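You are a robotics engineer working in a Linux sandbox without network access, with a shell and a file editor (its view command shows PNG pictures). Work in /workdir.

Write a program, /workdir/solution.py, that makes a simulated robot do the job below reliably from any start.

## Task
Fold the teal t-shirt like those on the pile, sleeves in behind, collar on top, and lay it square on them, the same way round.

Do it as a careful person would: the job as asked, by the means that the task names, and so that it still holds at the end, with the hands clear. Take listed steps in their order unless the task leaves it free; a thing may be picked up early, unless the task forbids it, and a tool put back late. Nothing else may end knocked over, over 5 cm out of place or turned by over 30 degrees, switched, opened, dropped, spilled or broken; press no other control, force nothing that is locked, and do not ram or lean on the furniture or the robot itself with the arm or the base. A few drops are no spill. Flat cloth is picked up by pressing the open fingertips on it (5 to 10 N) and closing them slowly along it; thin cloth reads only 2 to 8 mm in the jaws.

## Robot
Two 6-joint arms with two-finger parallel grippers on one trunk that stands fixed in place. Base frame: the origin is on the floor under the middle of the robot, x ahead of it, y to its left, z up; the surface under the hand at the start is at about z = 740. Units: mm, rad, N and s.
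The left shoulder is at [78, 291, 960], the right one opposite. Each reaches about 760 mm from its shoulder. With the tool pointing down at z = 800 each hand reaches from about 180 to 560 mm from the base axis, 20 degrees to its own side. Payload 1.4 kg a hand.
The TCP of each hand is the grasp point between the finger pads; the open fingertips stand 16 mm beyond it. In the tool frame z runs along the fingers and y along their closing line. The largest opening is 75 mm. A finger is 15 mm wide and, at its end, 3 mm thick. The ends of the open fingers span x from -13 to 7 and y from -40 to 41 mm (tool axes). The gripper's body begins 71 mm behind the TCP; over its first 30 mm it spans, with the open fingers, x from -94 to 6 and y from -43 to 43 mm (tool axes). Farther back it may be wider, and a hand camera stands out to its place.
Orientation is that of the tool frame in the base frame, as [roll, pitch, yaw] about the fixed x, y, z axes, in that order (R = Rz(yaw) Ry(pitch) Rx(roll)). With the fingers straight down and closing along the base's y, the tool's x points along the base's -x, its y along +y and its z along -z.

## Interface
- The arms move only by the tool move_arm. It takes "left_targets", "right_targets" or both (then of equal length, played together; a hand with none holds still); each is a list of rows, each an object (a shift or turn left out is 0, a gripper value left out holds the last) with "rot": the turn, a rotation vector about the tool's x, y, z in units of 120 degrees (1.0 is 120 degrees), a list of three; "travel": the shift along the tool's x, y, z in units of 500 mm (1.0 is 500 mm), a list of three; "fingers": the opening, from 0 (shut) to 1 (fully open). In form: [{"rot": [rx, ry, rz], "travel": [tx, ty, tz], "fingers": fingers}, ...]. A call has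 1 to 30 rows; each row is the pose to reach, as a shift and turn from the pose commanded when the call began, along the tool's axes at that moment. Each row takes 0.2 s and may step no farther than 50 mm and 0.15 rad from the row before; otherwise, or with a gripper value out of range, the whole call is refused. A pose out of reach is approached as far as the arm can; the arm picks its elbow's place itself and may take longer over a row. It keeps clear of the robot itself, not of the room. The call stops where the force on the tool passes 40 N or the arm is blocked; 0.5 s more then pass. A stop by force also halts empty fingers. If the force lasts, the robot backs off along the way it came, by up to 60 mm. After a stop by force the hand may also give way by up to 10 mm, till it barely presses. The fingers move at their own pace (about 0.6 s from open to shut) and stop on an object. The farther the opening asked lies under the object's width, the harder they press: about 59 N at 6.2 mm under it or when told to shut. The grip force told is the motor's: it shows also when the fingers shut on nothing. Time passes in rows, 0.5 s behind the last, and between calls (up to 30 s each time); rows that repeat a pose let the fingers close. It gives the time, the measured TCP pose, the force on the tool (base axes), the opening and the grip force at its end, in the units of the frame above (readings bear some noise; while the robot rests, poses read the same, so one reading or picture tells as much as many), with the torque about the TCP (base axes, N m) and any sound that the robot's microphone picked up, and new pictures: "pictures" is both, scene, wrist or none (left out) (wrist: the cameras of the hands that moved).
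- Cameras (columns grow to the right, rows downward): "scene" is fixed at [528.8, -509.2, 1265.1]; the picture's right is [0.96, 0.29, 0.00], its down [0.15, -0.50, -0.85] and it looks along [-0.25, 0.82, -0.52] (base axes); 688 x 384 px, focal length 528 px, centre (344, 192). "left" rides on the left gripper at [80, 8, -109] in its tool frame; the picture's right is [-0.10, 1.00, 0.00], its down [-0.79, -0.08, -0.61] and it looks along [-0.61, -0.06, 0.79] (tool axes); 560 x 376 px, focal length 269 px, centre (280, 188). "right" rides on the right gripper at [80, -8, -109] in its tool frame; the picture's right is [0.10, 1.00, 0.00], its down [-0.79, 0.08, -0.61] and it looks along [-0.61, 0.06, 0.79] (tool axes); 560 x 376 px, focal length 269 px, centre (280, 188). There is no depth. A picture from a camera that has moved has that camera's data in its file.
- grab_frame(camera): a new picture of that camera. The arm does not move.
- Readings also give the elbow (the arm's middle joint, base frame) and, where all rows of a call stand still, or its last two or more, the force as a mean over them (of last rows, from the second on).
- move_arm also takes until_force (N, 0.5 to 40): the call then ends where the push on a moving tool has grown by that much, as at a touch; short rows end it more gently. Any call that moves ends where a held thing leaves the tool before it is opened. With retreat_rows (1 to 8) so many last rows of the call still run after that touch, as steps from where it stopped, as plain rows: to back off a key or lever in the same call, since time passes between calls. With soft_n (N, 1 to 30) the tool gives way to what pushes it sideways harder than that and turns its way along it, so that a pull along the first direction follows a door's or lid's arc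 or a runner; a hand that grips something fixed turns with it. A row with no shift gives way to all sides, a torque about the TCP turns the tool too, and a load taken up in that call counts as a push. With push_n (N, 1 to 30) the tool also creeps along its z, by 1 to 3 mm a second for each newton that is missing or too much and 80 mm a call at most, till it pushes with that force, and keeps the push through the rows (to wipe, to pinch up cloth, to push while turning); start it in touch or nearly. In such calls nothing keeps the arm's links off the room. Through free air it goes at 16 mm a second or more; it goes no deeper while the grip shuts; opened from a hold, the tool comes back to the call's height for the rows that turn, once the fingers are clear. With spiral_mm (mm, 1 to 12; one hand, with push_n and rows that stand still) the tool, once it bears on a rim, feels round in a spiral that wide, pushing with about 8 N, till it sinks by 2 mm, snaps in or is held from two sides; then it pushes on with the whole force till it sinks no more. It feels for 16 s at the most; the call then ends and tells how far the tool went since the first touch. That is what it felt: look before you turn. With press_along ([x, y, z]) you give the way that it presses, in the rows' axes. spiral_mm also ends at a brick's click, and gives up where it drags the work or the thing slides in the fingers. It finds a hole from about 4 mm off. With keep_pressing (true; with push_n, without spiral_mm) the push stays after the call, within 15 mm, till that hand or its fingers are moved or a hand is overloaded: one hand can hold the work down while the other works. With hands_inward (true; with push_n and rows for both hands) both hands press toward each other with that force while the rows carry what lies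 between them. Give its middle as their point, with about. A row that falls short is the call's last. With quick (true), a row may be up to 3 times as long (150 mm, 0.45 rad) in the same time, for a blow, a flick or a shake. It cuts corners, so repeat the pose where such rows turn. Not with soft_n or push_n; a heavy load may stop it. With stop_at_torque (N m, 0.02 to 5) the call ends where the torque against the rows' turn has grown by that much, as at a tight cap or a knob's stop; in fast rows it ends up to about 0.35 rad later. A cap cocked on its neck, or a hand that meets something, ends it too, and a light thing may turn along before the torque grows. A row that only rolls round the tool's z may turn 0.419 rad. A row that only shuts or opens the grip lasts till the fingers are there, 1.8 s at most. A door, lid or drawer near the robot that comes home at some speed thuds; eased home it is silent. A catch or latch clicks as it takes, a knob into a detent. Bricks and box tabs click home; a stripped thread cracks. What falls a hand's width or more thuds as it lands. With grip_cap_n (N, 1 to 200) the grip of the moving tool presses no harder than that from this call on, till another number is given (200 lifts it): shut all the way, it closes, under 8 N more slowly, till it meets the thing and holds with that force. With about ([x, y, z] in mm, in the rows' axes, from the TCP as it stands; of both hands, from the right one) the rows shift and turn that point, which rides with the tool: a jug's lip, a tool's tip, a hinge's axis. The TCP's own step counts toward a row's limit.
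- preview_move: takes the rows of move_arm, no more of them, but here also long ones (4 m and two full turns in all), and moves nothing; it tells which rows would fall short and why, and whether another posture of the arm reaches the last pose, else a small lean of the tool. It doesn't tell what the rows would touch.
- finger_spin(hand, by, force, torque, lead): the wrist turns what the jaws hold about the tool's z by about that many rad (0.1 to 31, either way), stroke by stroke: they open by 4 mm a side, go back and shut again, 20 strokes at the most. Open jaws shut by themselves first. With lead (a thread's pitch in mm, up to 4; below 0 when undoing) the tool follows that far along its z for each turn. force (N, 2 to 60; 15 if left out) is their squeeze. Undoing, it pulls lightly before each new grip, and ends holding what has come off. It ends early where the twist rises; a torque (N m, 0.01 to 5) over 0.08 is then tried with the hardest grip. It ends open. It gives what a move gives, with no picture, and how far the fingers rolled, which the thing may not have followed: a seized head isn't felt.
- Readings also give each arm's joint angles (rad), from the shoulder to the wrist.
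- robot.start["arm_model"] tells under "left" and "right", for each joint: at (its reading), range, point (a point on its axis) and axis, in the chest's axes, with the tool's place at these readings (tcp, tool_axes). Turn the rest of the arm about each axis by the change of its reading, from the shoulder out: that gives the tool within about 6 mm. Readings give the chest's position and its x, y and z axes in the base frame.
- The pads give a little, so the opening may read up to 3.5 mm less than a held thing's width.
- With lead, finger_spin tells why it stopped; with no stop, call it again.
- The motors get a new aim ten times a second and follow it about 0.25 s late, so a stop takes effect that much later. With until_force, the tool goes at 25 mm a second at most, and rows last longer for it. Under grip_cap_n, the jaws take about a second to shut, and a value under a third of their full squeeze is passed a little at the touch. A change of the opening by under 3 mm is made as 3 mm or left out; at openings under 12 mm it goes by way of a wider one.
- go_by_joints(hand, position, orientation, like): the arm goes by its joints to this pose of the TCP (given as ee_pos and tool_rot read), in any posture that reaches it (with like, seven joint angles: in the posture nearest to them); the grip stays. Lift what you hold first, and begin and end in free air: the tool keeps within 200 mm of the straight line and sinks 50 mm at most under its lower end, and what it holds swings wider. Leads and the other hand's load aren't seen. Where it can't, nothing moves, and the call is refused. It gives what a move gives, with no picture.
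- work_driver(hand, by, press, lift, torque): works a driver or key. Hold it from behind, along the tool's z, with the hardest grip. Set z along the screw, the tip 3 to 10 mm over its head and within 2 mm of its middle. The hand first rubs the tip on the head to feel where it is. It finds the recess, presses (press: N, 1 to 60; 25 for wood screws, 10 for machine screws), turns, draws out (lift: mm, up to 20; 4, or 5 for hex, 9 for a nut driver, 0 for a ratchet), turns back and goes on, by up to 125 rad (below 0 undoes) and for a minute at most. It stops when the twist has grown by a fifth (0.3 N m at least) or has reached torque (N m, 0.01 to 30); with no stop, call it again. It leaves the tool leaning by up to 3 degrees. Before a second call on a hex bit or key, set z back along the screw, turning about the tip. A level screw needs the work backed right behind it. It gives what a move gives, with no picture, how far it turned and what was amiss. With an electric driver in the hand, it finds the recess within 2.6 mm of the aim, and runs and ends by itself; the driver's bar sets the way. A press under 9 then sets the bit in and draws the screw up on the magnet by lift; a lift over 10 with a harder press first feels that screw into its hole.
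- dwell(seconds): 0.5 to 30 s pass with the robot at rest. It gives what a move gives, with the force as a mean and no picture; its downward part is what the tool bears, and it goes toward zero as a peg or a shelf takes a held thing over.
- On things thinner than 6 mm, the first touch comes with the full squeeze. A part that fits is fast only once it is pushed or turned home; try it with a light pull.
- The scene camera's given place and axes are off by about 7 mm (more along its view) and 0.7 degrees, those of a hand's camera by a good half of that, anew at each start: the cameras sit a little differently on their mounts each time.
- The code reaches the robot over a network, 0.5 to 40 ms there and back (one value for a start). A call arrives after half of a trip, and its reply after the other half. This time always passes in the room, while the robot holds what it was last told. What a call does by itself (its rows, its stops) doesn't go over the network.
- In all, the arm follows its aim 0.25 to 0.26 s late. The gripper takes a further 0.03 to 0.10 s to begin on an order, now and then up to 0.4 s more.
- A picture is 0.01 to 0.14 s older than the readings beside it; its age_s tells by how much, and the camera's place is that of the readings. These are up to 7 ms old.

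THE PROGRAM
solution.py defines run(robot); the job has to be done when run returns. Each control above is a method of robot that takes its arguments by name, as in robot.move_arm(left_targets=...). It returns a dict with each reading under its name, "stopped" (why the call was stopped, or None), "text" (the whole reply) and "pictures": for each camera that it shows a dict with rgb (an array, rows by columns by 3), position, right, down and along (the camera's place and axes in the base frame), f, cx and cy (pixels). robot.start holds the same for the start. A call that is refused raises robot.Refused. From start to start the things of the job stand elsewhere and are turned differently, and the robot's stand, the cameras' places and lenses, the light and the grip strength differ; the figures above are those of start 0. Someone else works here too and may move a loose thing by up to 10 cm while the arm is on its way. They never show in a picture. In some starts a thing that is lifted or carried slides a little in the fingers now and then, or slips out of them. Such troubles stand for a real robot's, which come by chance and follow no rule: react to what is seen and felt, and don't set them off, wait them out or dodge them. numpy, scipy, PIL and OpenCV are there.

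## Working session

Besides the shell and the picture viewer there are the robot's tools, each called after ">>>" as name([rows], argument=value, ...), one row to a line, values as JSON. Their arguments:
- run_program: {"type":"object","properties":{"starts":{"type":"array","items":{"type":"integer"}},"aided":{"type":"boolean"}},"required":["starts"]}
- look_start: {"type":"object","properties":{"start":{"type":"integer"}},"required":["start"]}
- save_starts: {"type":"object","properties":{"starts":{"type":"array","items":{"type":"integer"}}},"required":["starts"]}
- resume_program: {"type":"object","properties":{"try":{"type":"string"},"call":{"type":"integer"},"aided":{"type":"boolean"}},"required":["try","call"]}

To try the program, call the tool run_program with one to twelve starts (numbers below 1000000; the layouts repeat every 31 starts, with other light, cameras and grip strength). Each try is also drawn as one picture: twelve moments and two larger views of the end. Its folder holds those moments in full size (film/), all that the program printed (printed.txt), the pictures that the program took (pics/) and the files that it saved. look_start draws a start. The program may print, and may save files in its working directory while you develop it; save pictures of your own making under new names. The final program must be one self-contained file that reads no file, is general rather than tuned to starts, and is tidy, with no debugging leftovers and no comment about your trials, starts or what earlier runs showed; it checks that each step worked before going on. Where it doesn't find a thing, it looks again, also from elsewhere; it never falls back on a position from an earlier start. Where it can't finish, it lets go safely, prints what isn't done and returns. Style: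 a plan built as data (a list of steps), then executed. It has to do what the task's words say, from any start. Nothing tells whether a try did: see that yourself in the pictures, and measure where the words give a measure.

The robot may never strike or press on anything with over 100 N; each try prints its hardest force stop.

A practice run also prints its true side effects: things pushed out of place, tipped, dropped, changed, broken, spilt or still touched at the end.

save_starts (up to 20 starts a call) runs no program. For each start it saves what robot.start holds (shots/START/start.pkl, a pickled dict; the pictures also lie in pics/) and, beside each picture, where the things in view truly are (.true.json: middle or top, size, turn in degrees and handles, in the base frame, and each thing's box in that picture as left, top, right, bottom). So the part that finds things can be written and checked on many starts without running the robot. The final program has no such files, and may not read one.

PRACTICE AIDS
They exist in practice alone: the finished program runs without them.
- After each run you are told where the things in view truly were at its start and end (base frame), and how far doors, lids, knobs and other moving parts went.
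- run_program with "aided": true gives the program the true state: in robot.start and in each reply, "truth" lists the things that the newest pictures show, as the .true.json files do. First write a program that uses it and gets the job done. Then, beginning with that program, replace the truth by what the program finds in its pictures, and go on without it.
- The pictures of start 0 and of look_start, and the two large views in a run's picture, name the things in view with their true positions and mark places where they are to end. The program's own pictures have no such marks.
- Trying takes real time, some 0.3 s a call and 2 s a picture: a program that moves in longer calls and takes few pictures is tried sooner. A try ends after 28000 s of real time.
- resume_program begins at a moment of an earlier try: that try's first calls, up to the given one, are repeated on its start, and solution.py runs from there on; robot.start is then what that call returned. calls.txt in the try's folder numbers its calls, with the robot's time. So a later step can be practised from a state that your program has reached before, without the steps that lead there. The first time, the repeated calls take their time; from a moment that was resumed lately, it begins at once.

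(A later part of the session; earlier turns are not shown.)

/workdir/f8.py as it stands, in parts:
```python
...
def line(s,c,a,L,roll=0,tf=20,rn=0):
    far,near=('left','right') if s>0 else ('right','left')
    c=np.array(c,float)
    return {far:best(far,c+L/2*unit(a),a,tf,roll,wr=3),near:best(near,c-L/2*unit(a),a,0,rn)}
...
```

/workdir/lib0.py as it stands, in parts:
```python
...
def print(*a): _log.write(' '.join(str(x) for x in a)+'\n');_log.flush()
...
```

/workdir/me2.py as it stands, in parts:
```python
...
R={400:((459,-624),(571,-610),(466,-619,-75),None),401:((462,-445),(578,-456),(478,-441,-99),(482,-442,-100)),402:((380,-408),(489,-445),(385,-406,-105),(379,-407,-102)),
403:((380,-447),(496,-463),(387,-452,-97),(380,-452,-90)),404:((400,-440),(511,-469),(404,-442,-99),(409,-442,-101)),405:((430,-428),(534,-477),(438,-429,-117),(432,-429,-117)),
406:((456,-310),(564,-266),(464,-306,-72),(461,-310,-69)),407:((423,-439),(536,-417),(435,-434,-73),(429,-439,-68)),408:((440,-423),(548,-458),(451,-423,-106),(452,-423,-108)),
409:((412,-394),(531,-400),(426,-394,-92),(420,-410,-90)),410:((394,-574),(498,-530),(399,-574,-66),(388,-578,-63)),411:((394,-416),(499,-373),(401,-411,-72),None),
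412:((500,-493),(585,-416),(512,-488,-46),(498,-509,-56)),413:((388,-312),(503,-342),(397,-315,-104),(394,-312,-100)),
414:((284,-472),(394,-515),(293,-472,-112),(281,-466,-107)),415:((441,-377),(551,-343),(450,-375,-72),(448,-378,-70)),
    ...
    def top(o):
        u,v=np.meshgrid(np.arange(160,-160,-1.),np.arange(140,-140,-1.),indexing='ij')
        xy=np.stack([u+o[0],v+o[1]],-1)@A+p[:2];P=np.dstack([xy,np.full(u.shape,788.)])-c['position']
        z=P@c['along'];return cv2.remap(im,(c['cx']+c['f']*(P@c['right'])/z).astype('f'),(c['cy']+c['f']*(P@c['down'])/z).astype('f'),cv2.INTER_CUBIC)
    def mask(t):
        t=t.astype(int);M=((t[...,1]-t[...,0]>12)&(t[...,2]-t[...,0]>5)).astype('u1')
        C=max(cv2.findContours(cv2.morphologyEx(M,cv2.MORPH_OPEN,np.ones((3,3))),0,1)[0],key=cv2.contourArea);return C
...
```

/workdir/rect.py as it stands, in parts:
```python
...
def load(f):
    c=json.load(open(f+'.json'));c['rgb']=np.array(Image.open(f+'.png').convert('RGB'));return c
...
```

View /workdir/pics/m2.png

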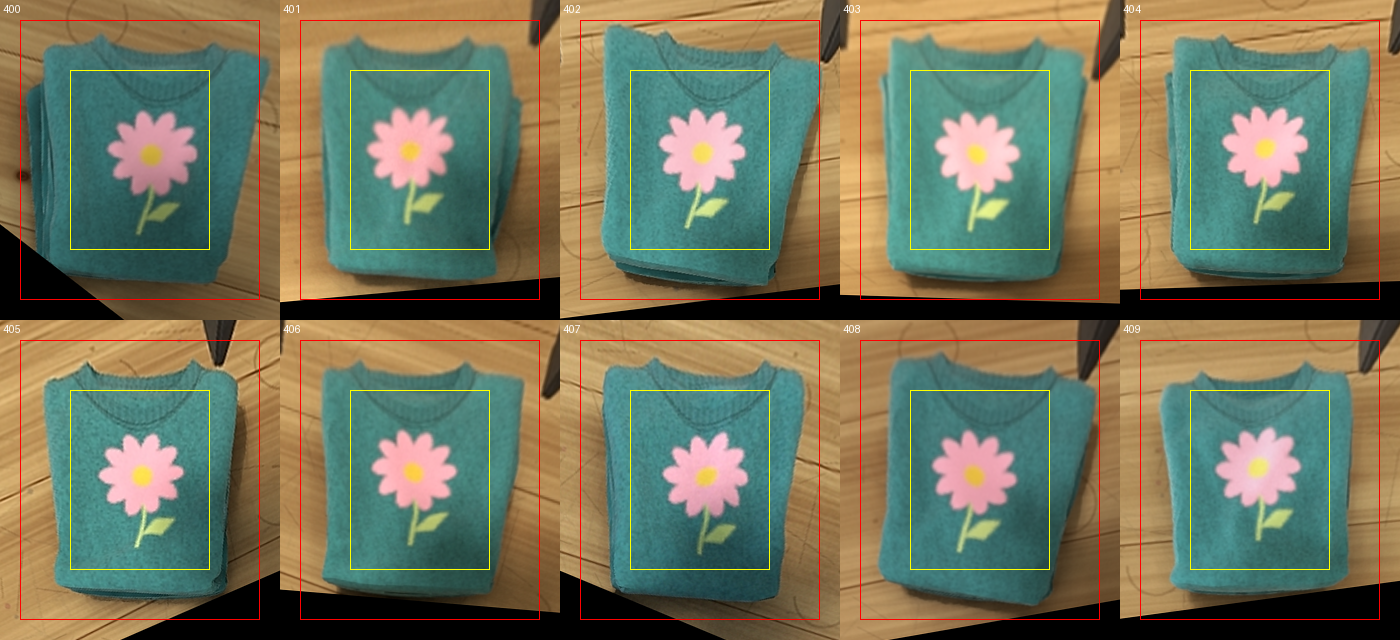

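View /workdir/pics/m3.png

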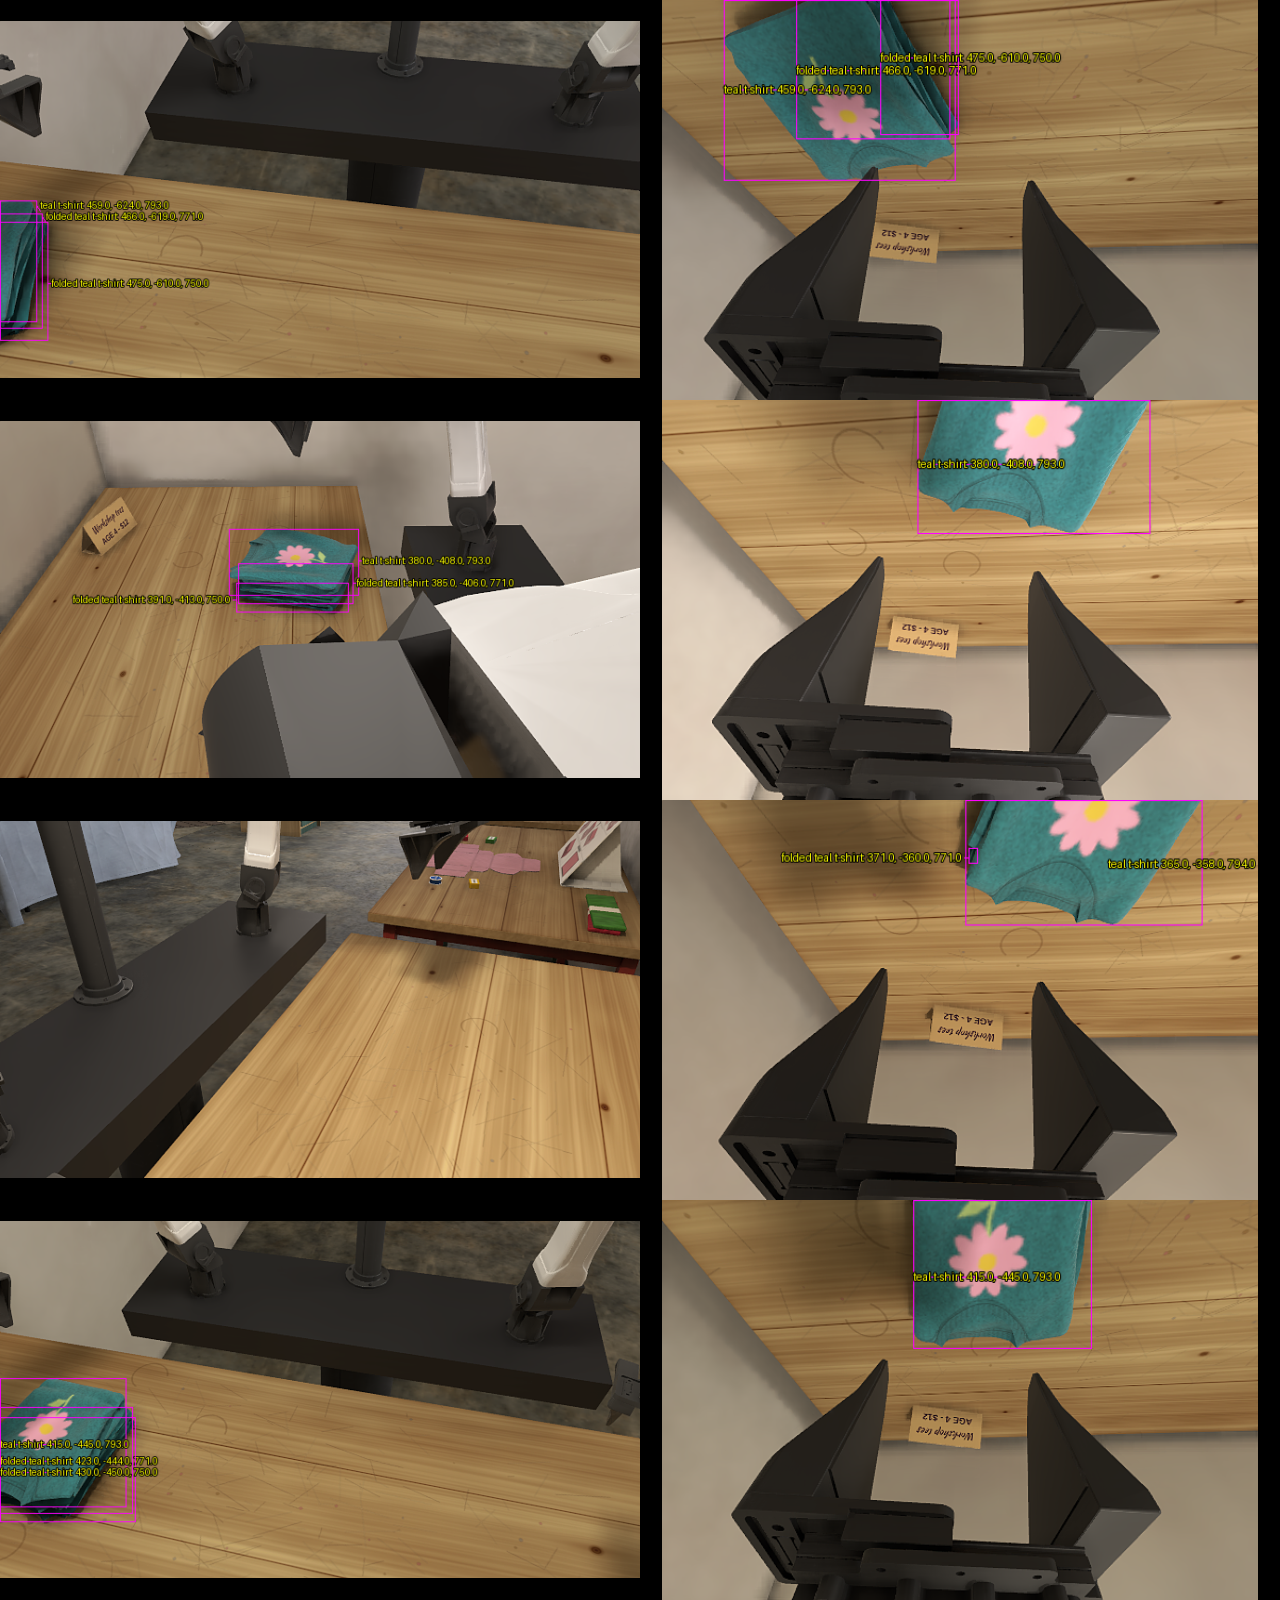

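```bash
cd /workdir && cat >> me2.py <<'E'
# shoulder overhang: collar tips give scale and the neck's place, truth gives the neck's place on the pile
from scipy.signal import find_peaks
from scipy.ndimage import gaussian_filter1d as g
rows=[]
for k,(m,n,p,h) in R.items():
    a=np.radians(p[2]+90);A=np.array([[np.cos(a),np.sin(a)],[-np.sin(a),np.cos(a)]]);n=A@(np.array(n)-p[:2])
    f=sorted(glob.glob(f'runs/08*_start{k}/pics/*_right.png'))[-1];c=json.load(open(f[:-3]+'json'));im=np.array(Image.open(f).convert('RGB'))
    o=np.zeros(2)
    for _ in range(2):
        C=mask(top(o));(x,y),s,an=cv2.minAreaRect(C);o+=[160-y,140-x]
    M=np.zeros((320,280),'u1');cv2.drawContours(M,[mask(top(o))],0,1,-1)
    e=g(np.where(M.any(0),M.argmax(0),200).astype(float),1.5);d=g(e,7)-e
    best=max(((d[i]+d[j],i,j) for i in range(65,125) for j in range(i+95,min(i+122,225))));_,i,j=best
    y0=int((e[i]+e[j])/2);xs=np.where(M[:y0+42].any(0))[0]
    rows.append((k,j-i,(i+j)/2-xs[0],xs[-1]-(i+j)/2,n[1]))
W=np.median([r[1] for r in rows]);print('collar',W)
for k,w,l,r,v in rows: print('OV',k,w,'shoulders %.0f'%((l+r)*W/w),'beyond pile edge L %.0f R %.0f'%(l*W/w+v-94.5,r*W/w-v-94.5))
E
python me2.py | grep -E "^OV|collar"
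cmp solution.py final_080.txt && cmp solution.py runs/082_start430/solution.py && echo "same file as tried"
grep -nEi "trial|earlier|tried|start [0-9]|run [0-9]|layout|practice|TODO|print\(" solution.py; grep -nE "^(import|from)" solution.py; sed -n '/^PLAN/,$p' solution.py
```

```text
collar 109.0
OV 400 112 shoulders 218 beyond pile edge L -2 R 31
OV 401 109 shoulders 189 beyond pile edge L 34 R -34
OV 402 109 shoulders 216 beyond pile edge L 10 R 17
OV 403 108 shoulders 205 beyond pile edge L 10 R 6
OV 404 107 shoulders 206 beyond pile edge L 7 R 10
OV 405 115 shoulders 180 beyond pile edge L 21 R -30
OV 406 106 shoulders 204 beyond pile edge L 4 R 10
OV 407 109 shoulders 199 beyond pile edge L -2 R 12
OV 408 110 shoulders 201 beyond pile edge L 3 R 10
OV 409 114 shoulders 183 beyond pile edge L 25 R -31
OV 410 114 shoulders 200 beyond pile edge L 0 R 11
OV 411 109 shoulders 199 beyond pile edge L -6 R 16
OV 412 108 shoulders 186 beyond pile edge L 29 R -32
OV 413 103 shoulders 200 beyond pile edge L 6 R 5
OV 414 108 shoulders 202 beyond pile edge L 2 R 10
OV 415 105 shoulders 199 beyond pile edge L 37 R -27
OV 416 110 shoulders 209 beyond pile edge L -2 R 22
OV 417 104 shoulders 191 beyond pile edge L 40 R -38
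OV 418 106 shoulders 204 beyond pile edge L 11 R 3
OV 419 111 shoulders 191 beyond pile edge L 4 R -3
OV 420 110 shoulders 178 beyond pile edge L 32 R -43
OV 421 113 shoulders 197 beyond pile edge L 14 R -6
OV 422 107 shoulders 188 beyond pile edge L 29 R -29
OV 423 106 shoulders 204 beyond pile edge L -1 R 16
OV 424 114 shoulders 170 beyond pile edge L 24 R -43
OV 425 100 shoulders 207 beyond pile edge L 48 R -30
OV 426 114 shoulders 201 beyond pile edge L 15 R -3
OV 427 113 shoulders 182 beyond pile edge L 24 R -30
OV 428 105 shoulders 200 beyond pile edge L 38 R -27
OV 429 113 shoulders 176 beyond pile edge L 17 R -30
OV 430 113 shoulders 204 beyond pile edge L 7 R 9
same file as tried
272:        self._find_print(red, green, blue)
301:    def _find_print(self, red, green, blue):
908:        self.flat_views, self.close_views, self.earlier_calibration = [], [], self.arms.calibration
950:            found, self.arms.calibration = fit_shape(self.flat_views, found, self.earlier_calibration, others)
955:        self.flat_views, self.earlier_calibration = [], self.arms.calibration
1369:            print(f"Stopped, as {trouble}. Not done: {'; '.join(name for name, _ in plan[index:])}.")
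12:import re
13:from collections import namedtuple
14:from contextlib import suppress
15:from itertools import accumulate
17:import cv2
18:import numpy as np
19:from scipy.optimize import least_squares
20:from scipy.spatial.transform import Rotation
PLAN = [
    ('find the shirt', find_shirt),
    ('find the pile', find_pile),
    ('draw the shirt within reach', draw_near),
    ('fold the first side and sleeve behind', fold_first_side),
    ('fold the second side and sleeve behind', fold_second_side),
    ('fold the lower half behind', fold_in_half),
    ('slide the folded shirt ahead', slide_ahead),
    ('see where the pile is now', find_pile),
    ('bring the pile within reach of both hands', fetch_pile),
    ('lay the shirt on the pile', lay_on_pile),
    ('put the pile back in its place', put_pile_back),
    ('take the hands away', park),
    ('see that the shirt lies square on the pile', check_result),
]


def execute(job, plan):
    for index, (_, action) in enumerate(plan):
        try:
            job.perform(action)
        except (Trouble, job.arms.robot.Refused) as trouble:
            low = [hand for hand in HANDS if job.arms.pose(hand)[2] < TABLE + 200]
            with suppress(job.arms.robot.Refused):
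                if low:
                    job.release(low)
            print(f"Stopped, as {trouble}. Not done: {'; '.join(name for name, _ in plan[index:])}.")
            return


def run(robot):
    execute(Job(robot), PLAN)
```

```bash
cd /workdir && python - <<'E'
s=open('me2.py').read()
a=s.index("    e=g(np.where(M.any(0)");b=s.index("W=np.median")
s=s[:a]+'''    xs=np.where(M[:100].any(0))[0];lo,hi=xs[0]+14,xs[-1]-14
    e=M.argmax(0).astype(float);e[:lo]=e[lo];e[hi:]=e[hi];e=g(e,1.5);d=g(e,7)-e
    _,i,j=max((d[i]+d[j],i,j) for i in range(lo+4,125) for j in range(i+92,min(i+124,hi-4)))
    y0=int((e[i]+e[j])/2);xs=np.where(M[:y0+36].any(0))[0]
    rows.append((k,j-i,(i+j)/2-xs[0],xs[-1]-(i+j)/2,n[1]))
    I=Image.fromarray(top(o)[:130]);D=ImageDraw.Draw(I);D.text((3,3),str(k),fill='white')
    for x in (i,j): D.ellipse([x-3,e[x]-3,x+3,e[x]+3],outline='red')
    for x in xs[[0,-1]]: D.line([x,y0,x,y0+36],fill='yellow')
    T.paste(I,((k-400)%6*280,(k-400)//6*130))
T.save('pics/m.png')
'''+s[b:]
s=s.replace("rows=[]","rows=[];T=Image.new('RGB',(1680,780))")
open('me2.py','w').write(s)
E
python me2.py | grep -E "^OV|collar"
```

```text
collar 107.0
OV 400 104 shoulders 237 beyond pile edge L -49 R 97
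OV 401 109 shoulders 182 beyond pile edge L -7 R -1
OV 402 109 shoulders 212 beyond pile edge L 8 R 15
OV 403 108 shoulders 192 beyond pile edge L 2 R 1
OV 404 107 shoulders 202 beyond pile edge L 5 R 8
OV 405 107 shoulders 190 beyond pile edge L 1 R 0
OV 406 106 shoulders 200 beyond pile edge L 2 R 8
OV 407 109 shoulders 195 beyond pile edge L -4 R 11
OV 408 110 shoulders 196 beyond pile edge L -0 R 8
OV 409 105 shoulders 193 beyond pile edge L -3 R 6
OV 410 114 shoulders 196 beyond pile edge L -2 R 9
OV 411 109 shoulders 195 beyond pile edge L -8 R 14
OV 412 98 shoulders 193 beyond pile edge L 4 R 0
OV 413 103 shoulders 195 beyond pile edge L 3 R 3
OV 414 108 shoulders 197 beyond pile edge L 1 R 8
OV 415 110 shoulders 187 beyond pile edge L -5 R 3
OV 416 110 shoulders 205 beyond pile edge L -4 R 20
OV 417 102 shoulders 189 beyond pile edge L -2 R 2
OV 418 106 shoulders 200 beyond pile edge L 10 R 1
OV 419 111 shoulders 181 beyond pile edge L -3 R -4
OV 420 107 shoulders 180 beyond pile edge L -2 R -7
OV 421 113 shoulders 192 beyond pile edge L 12 R -9
OV 422 103 shoulders 192 beyond pile edge L -8 R 12
OV 423 106 shoulders 200 beyond pile edge L -3 R 14
OV 424 102 shoulders 187 beyond pile edge L 7 R -10
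OV 425 99 shoulders 201 beyond pile edge L 6 R 6
OV 426 114 shoulders 197 beyond pile edge L 13 R -5
OV 427 105 shoulders 193 beyond pile edge L -4 R 8
OV 428 109 shoulders 183 beyond pile edge L -13 R 7
OV 429 106 shoulders 184 beyond pile edge L -6 R 0
OV 430 113 shoulders 201 beyond pile edge L 5 R 7
```

View /workdir/pics/m.png

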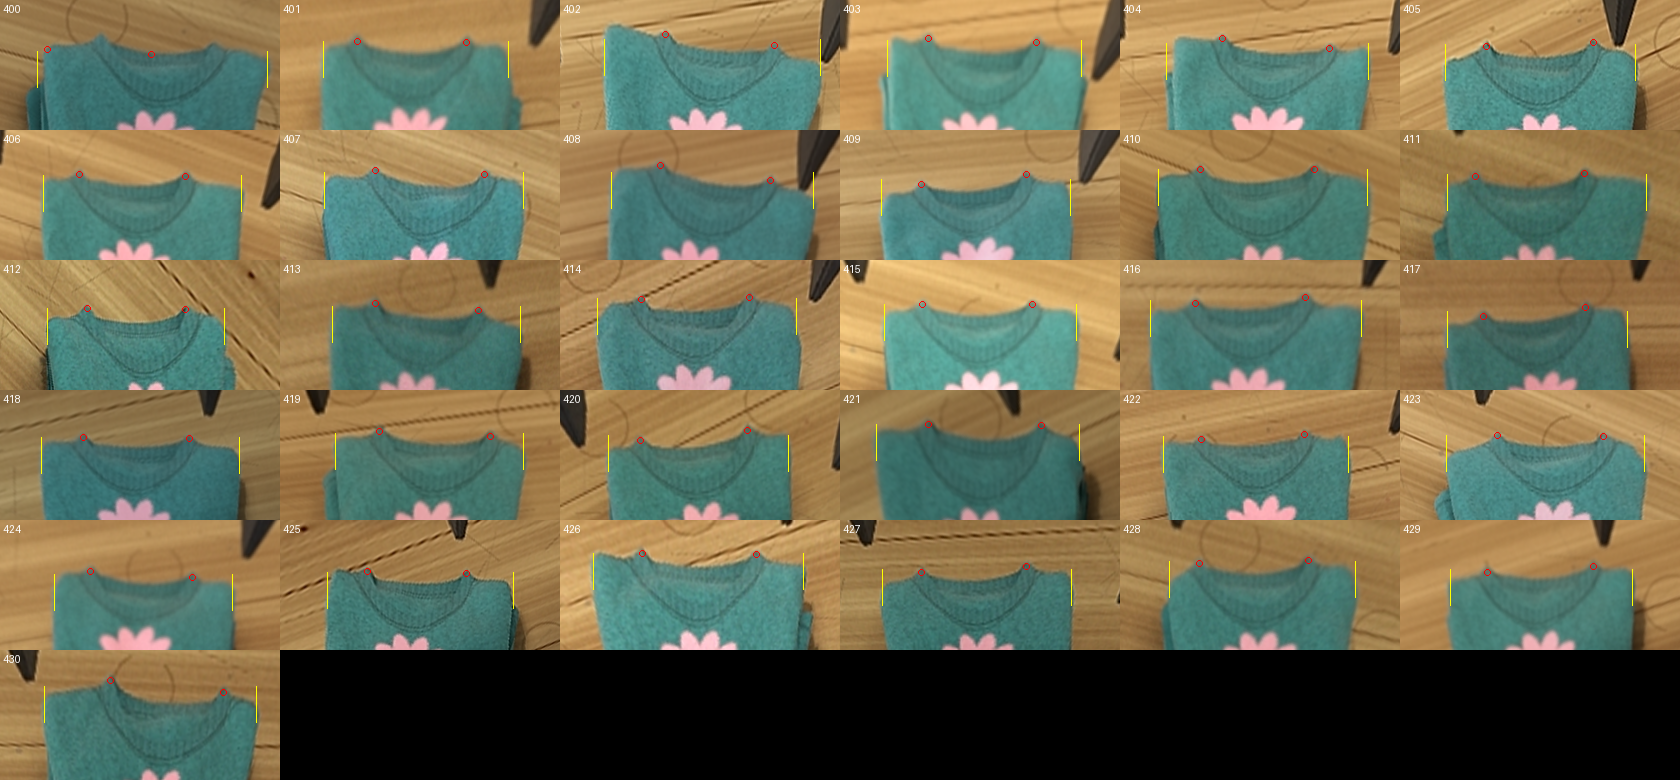

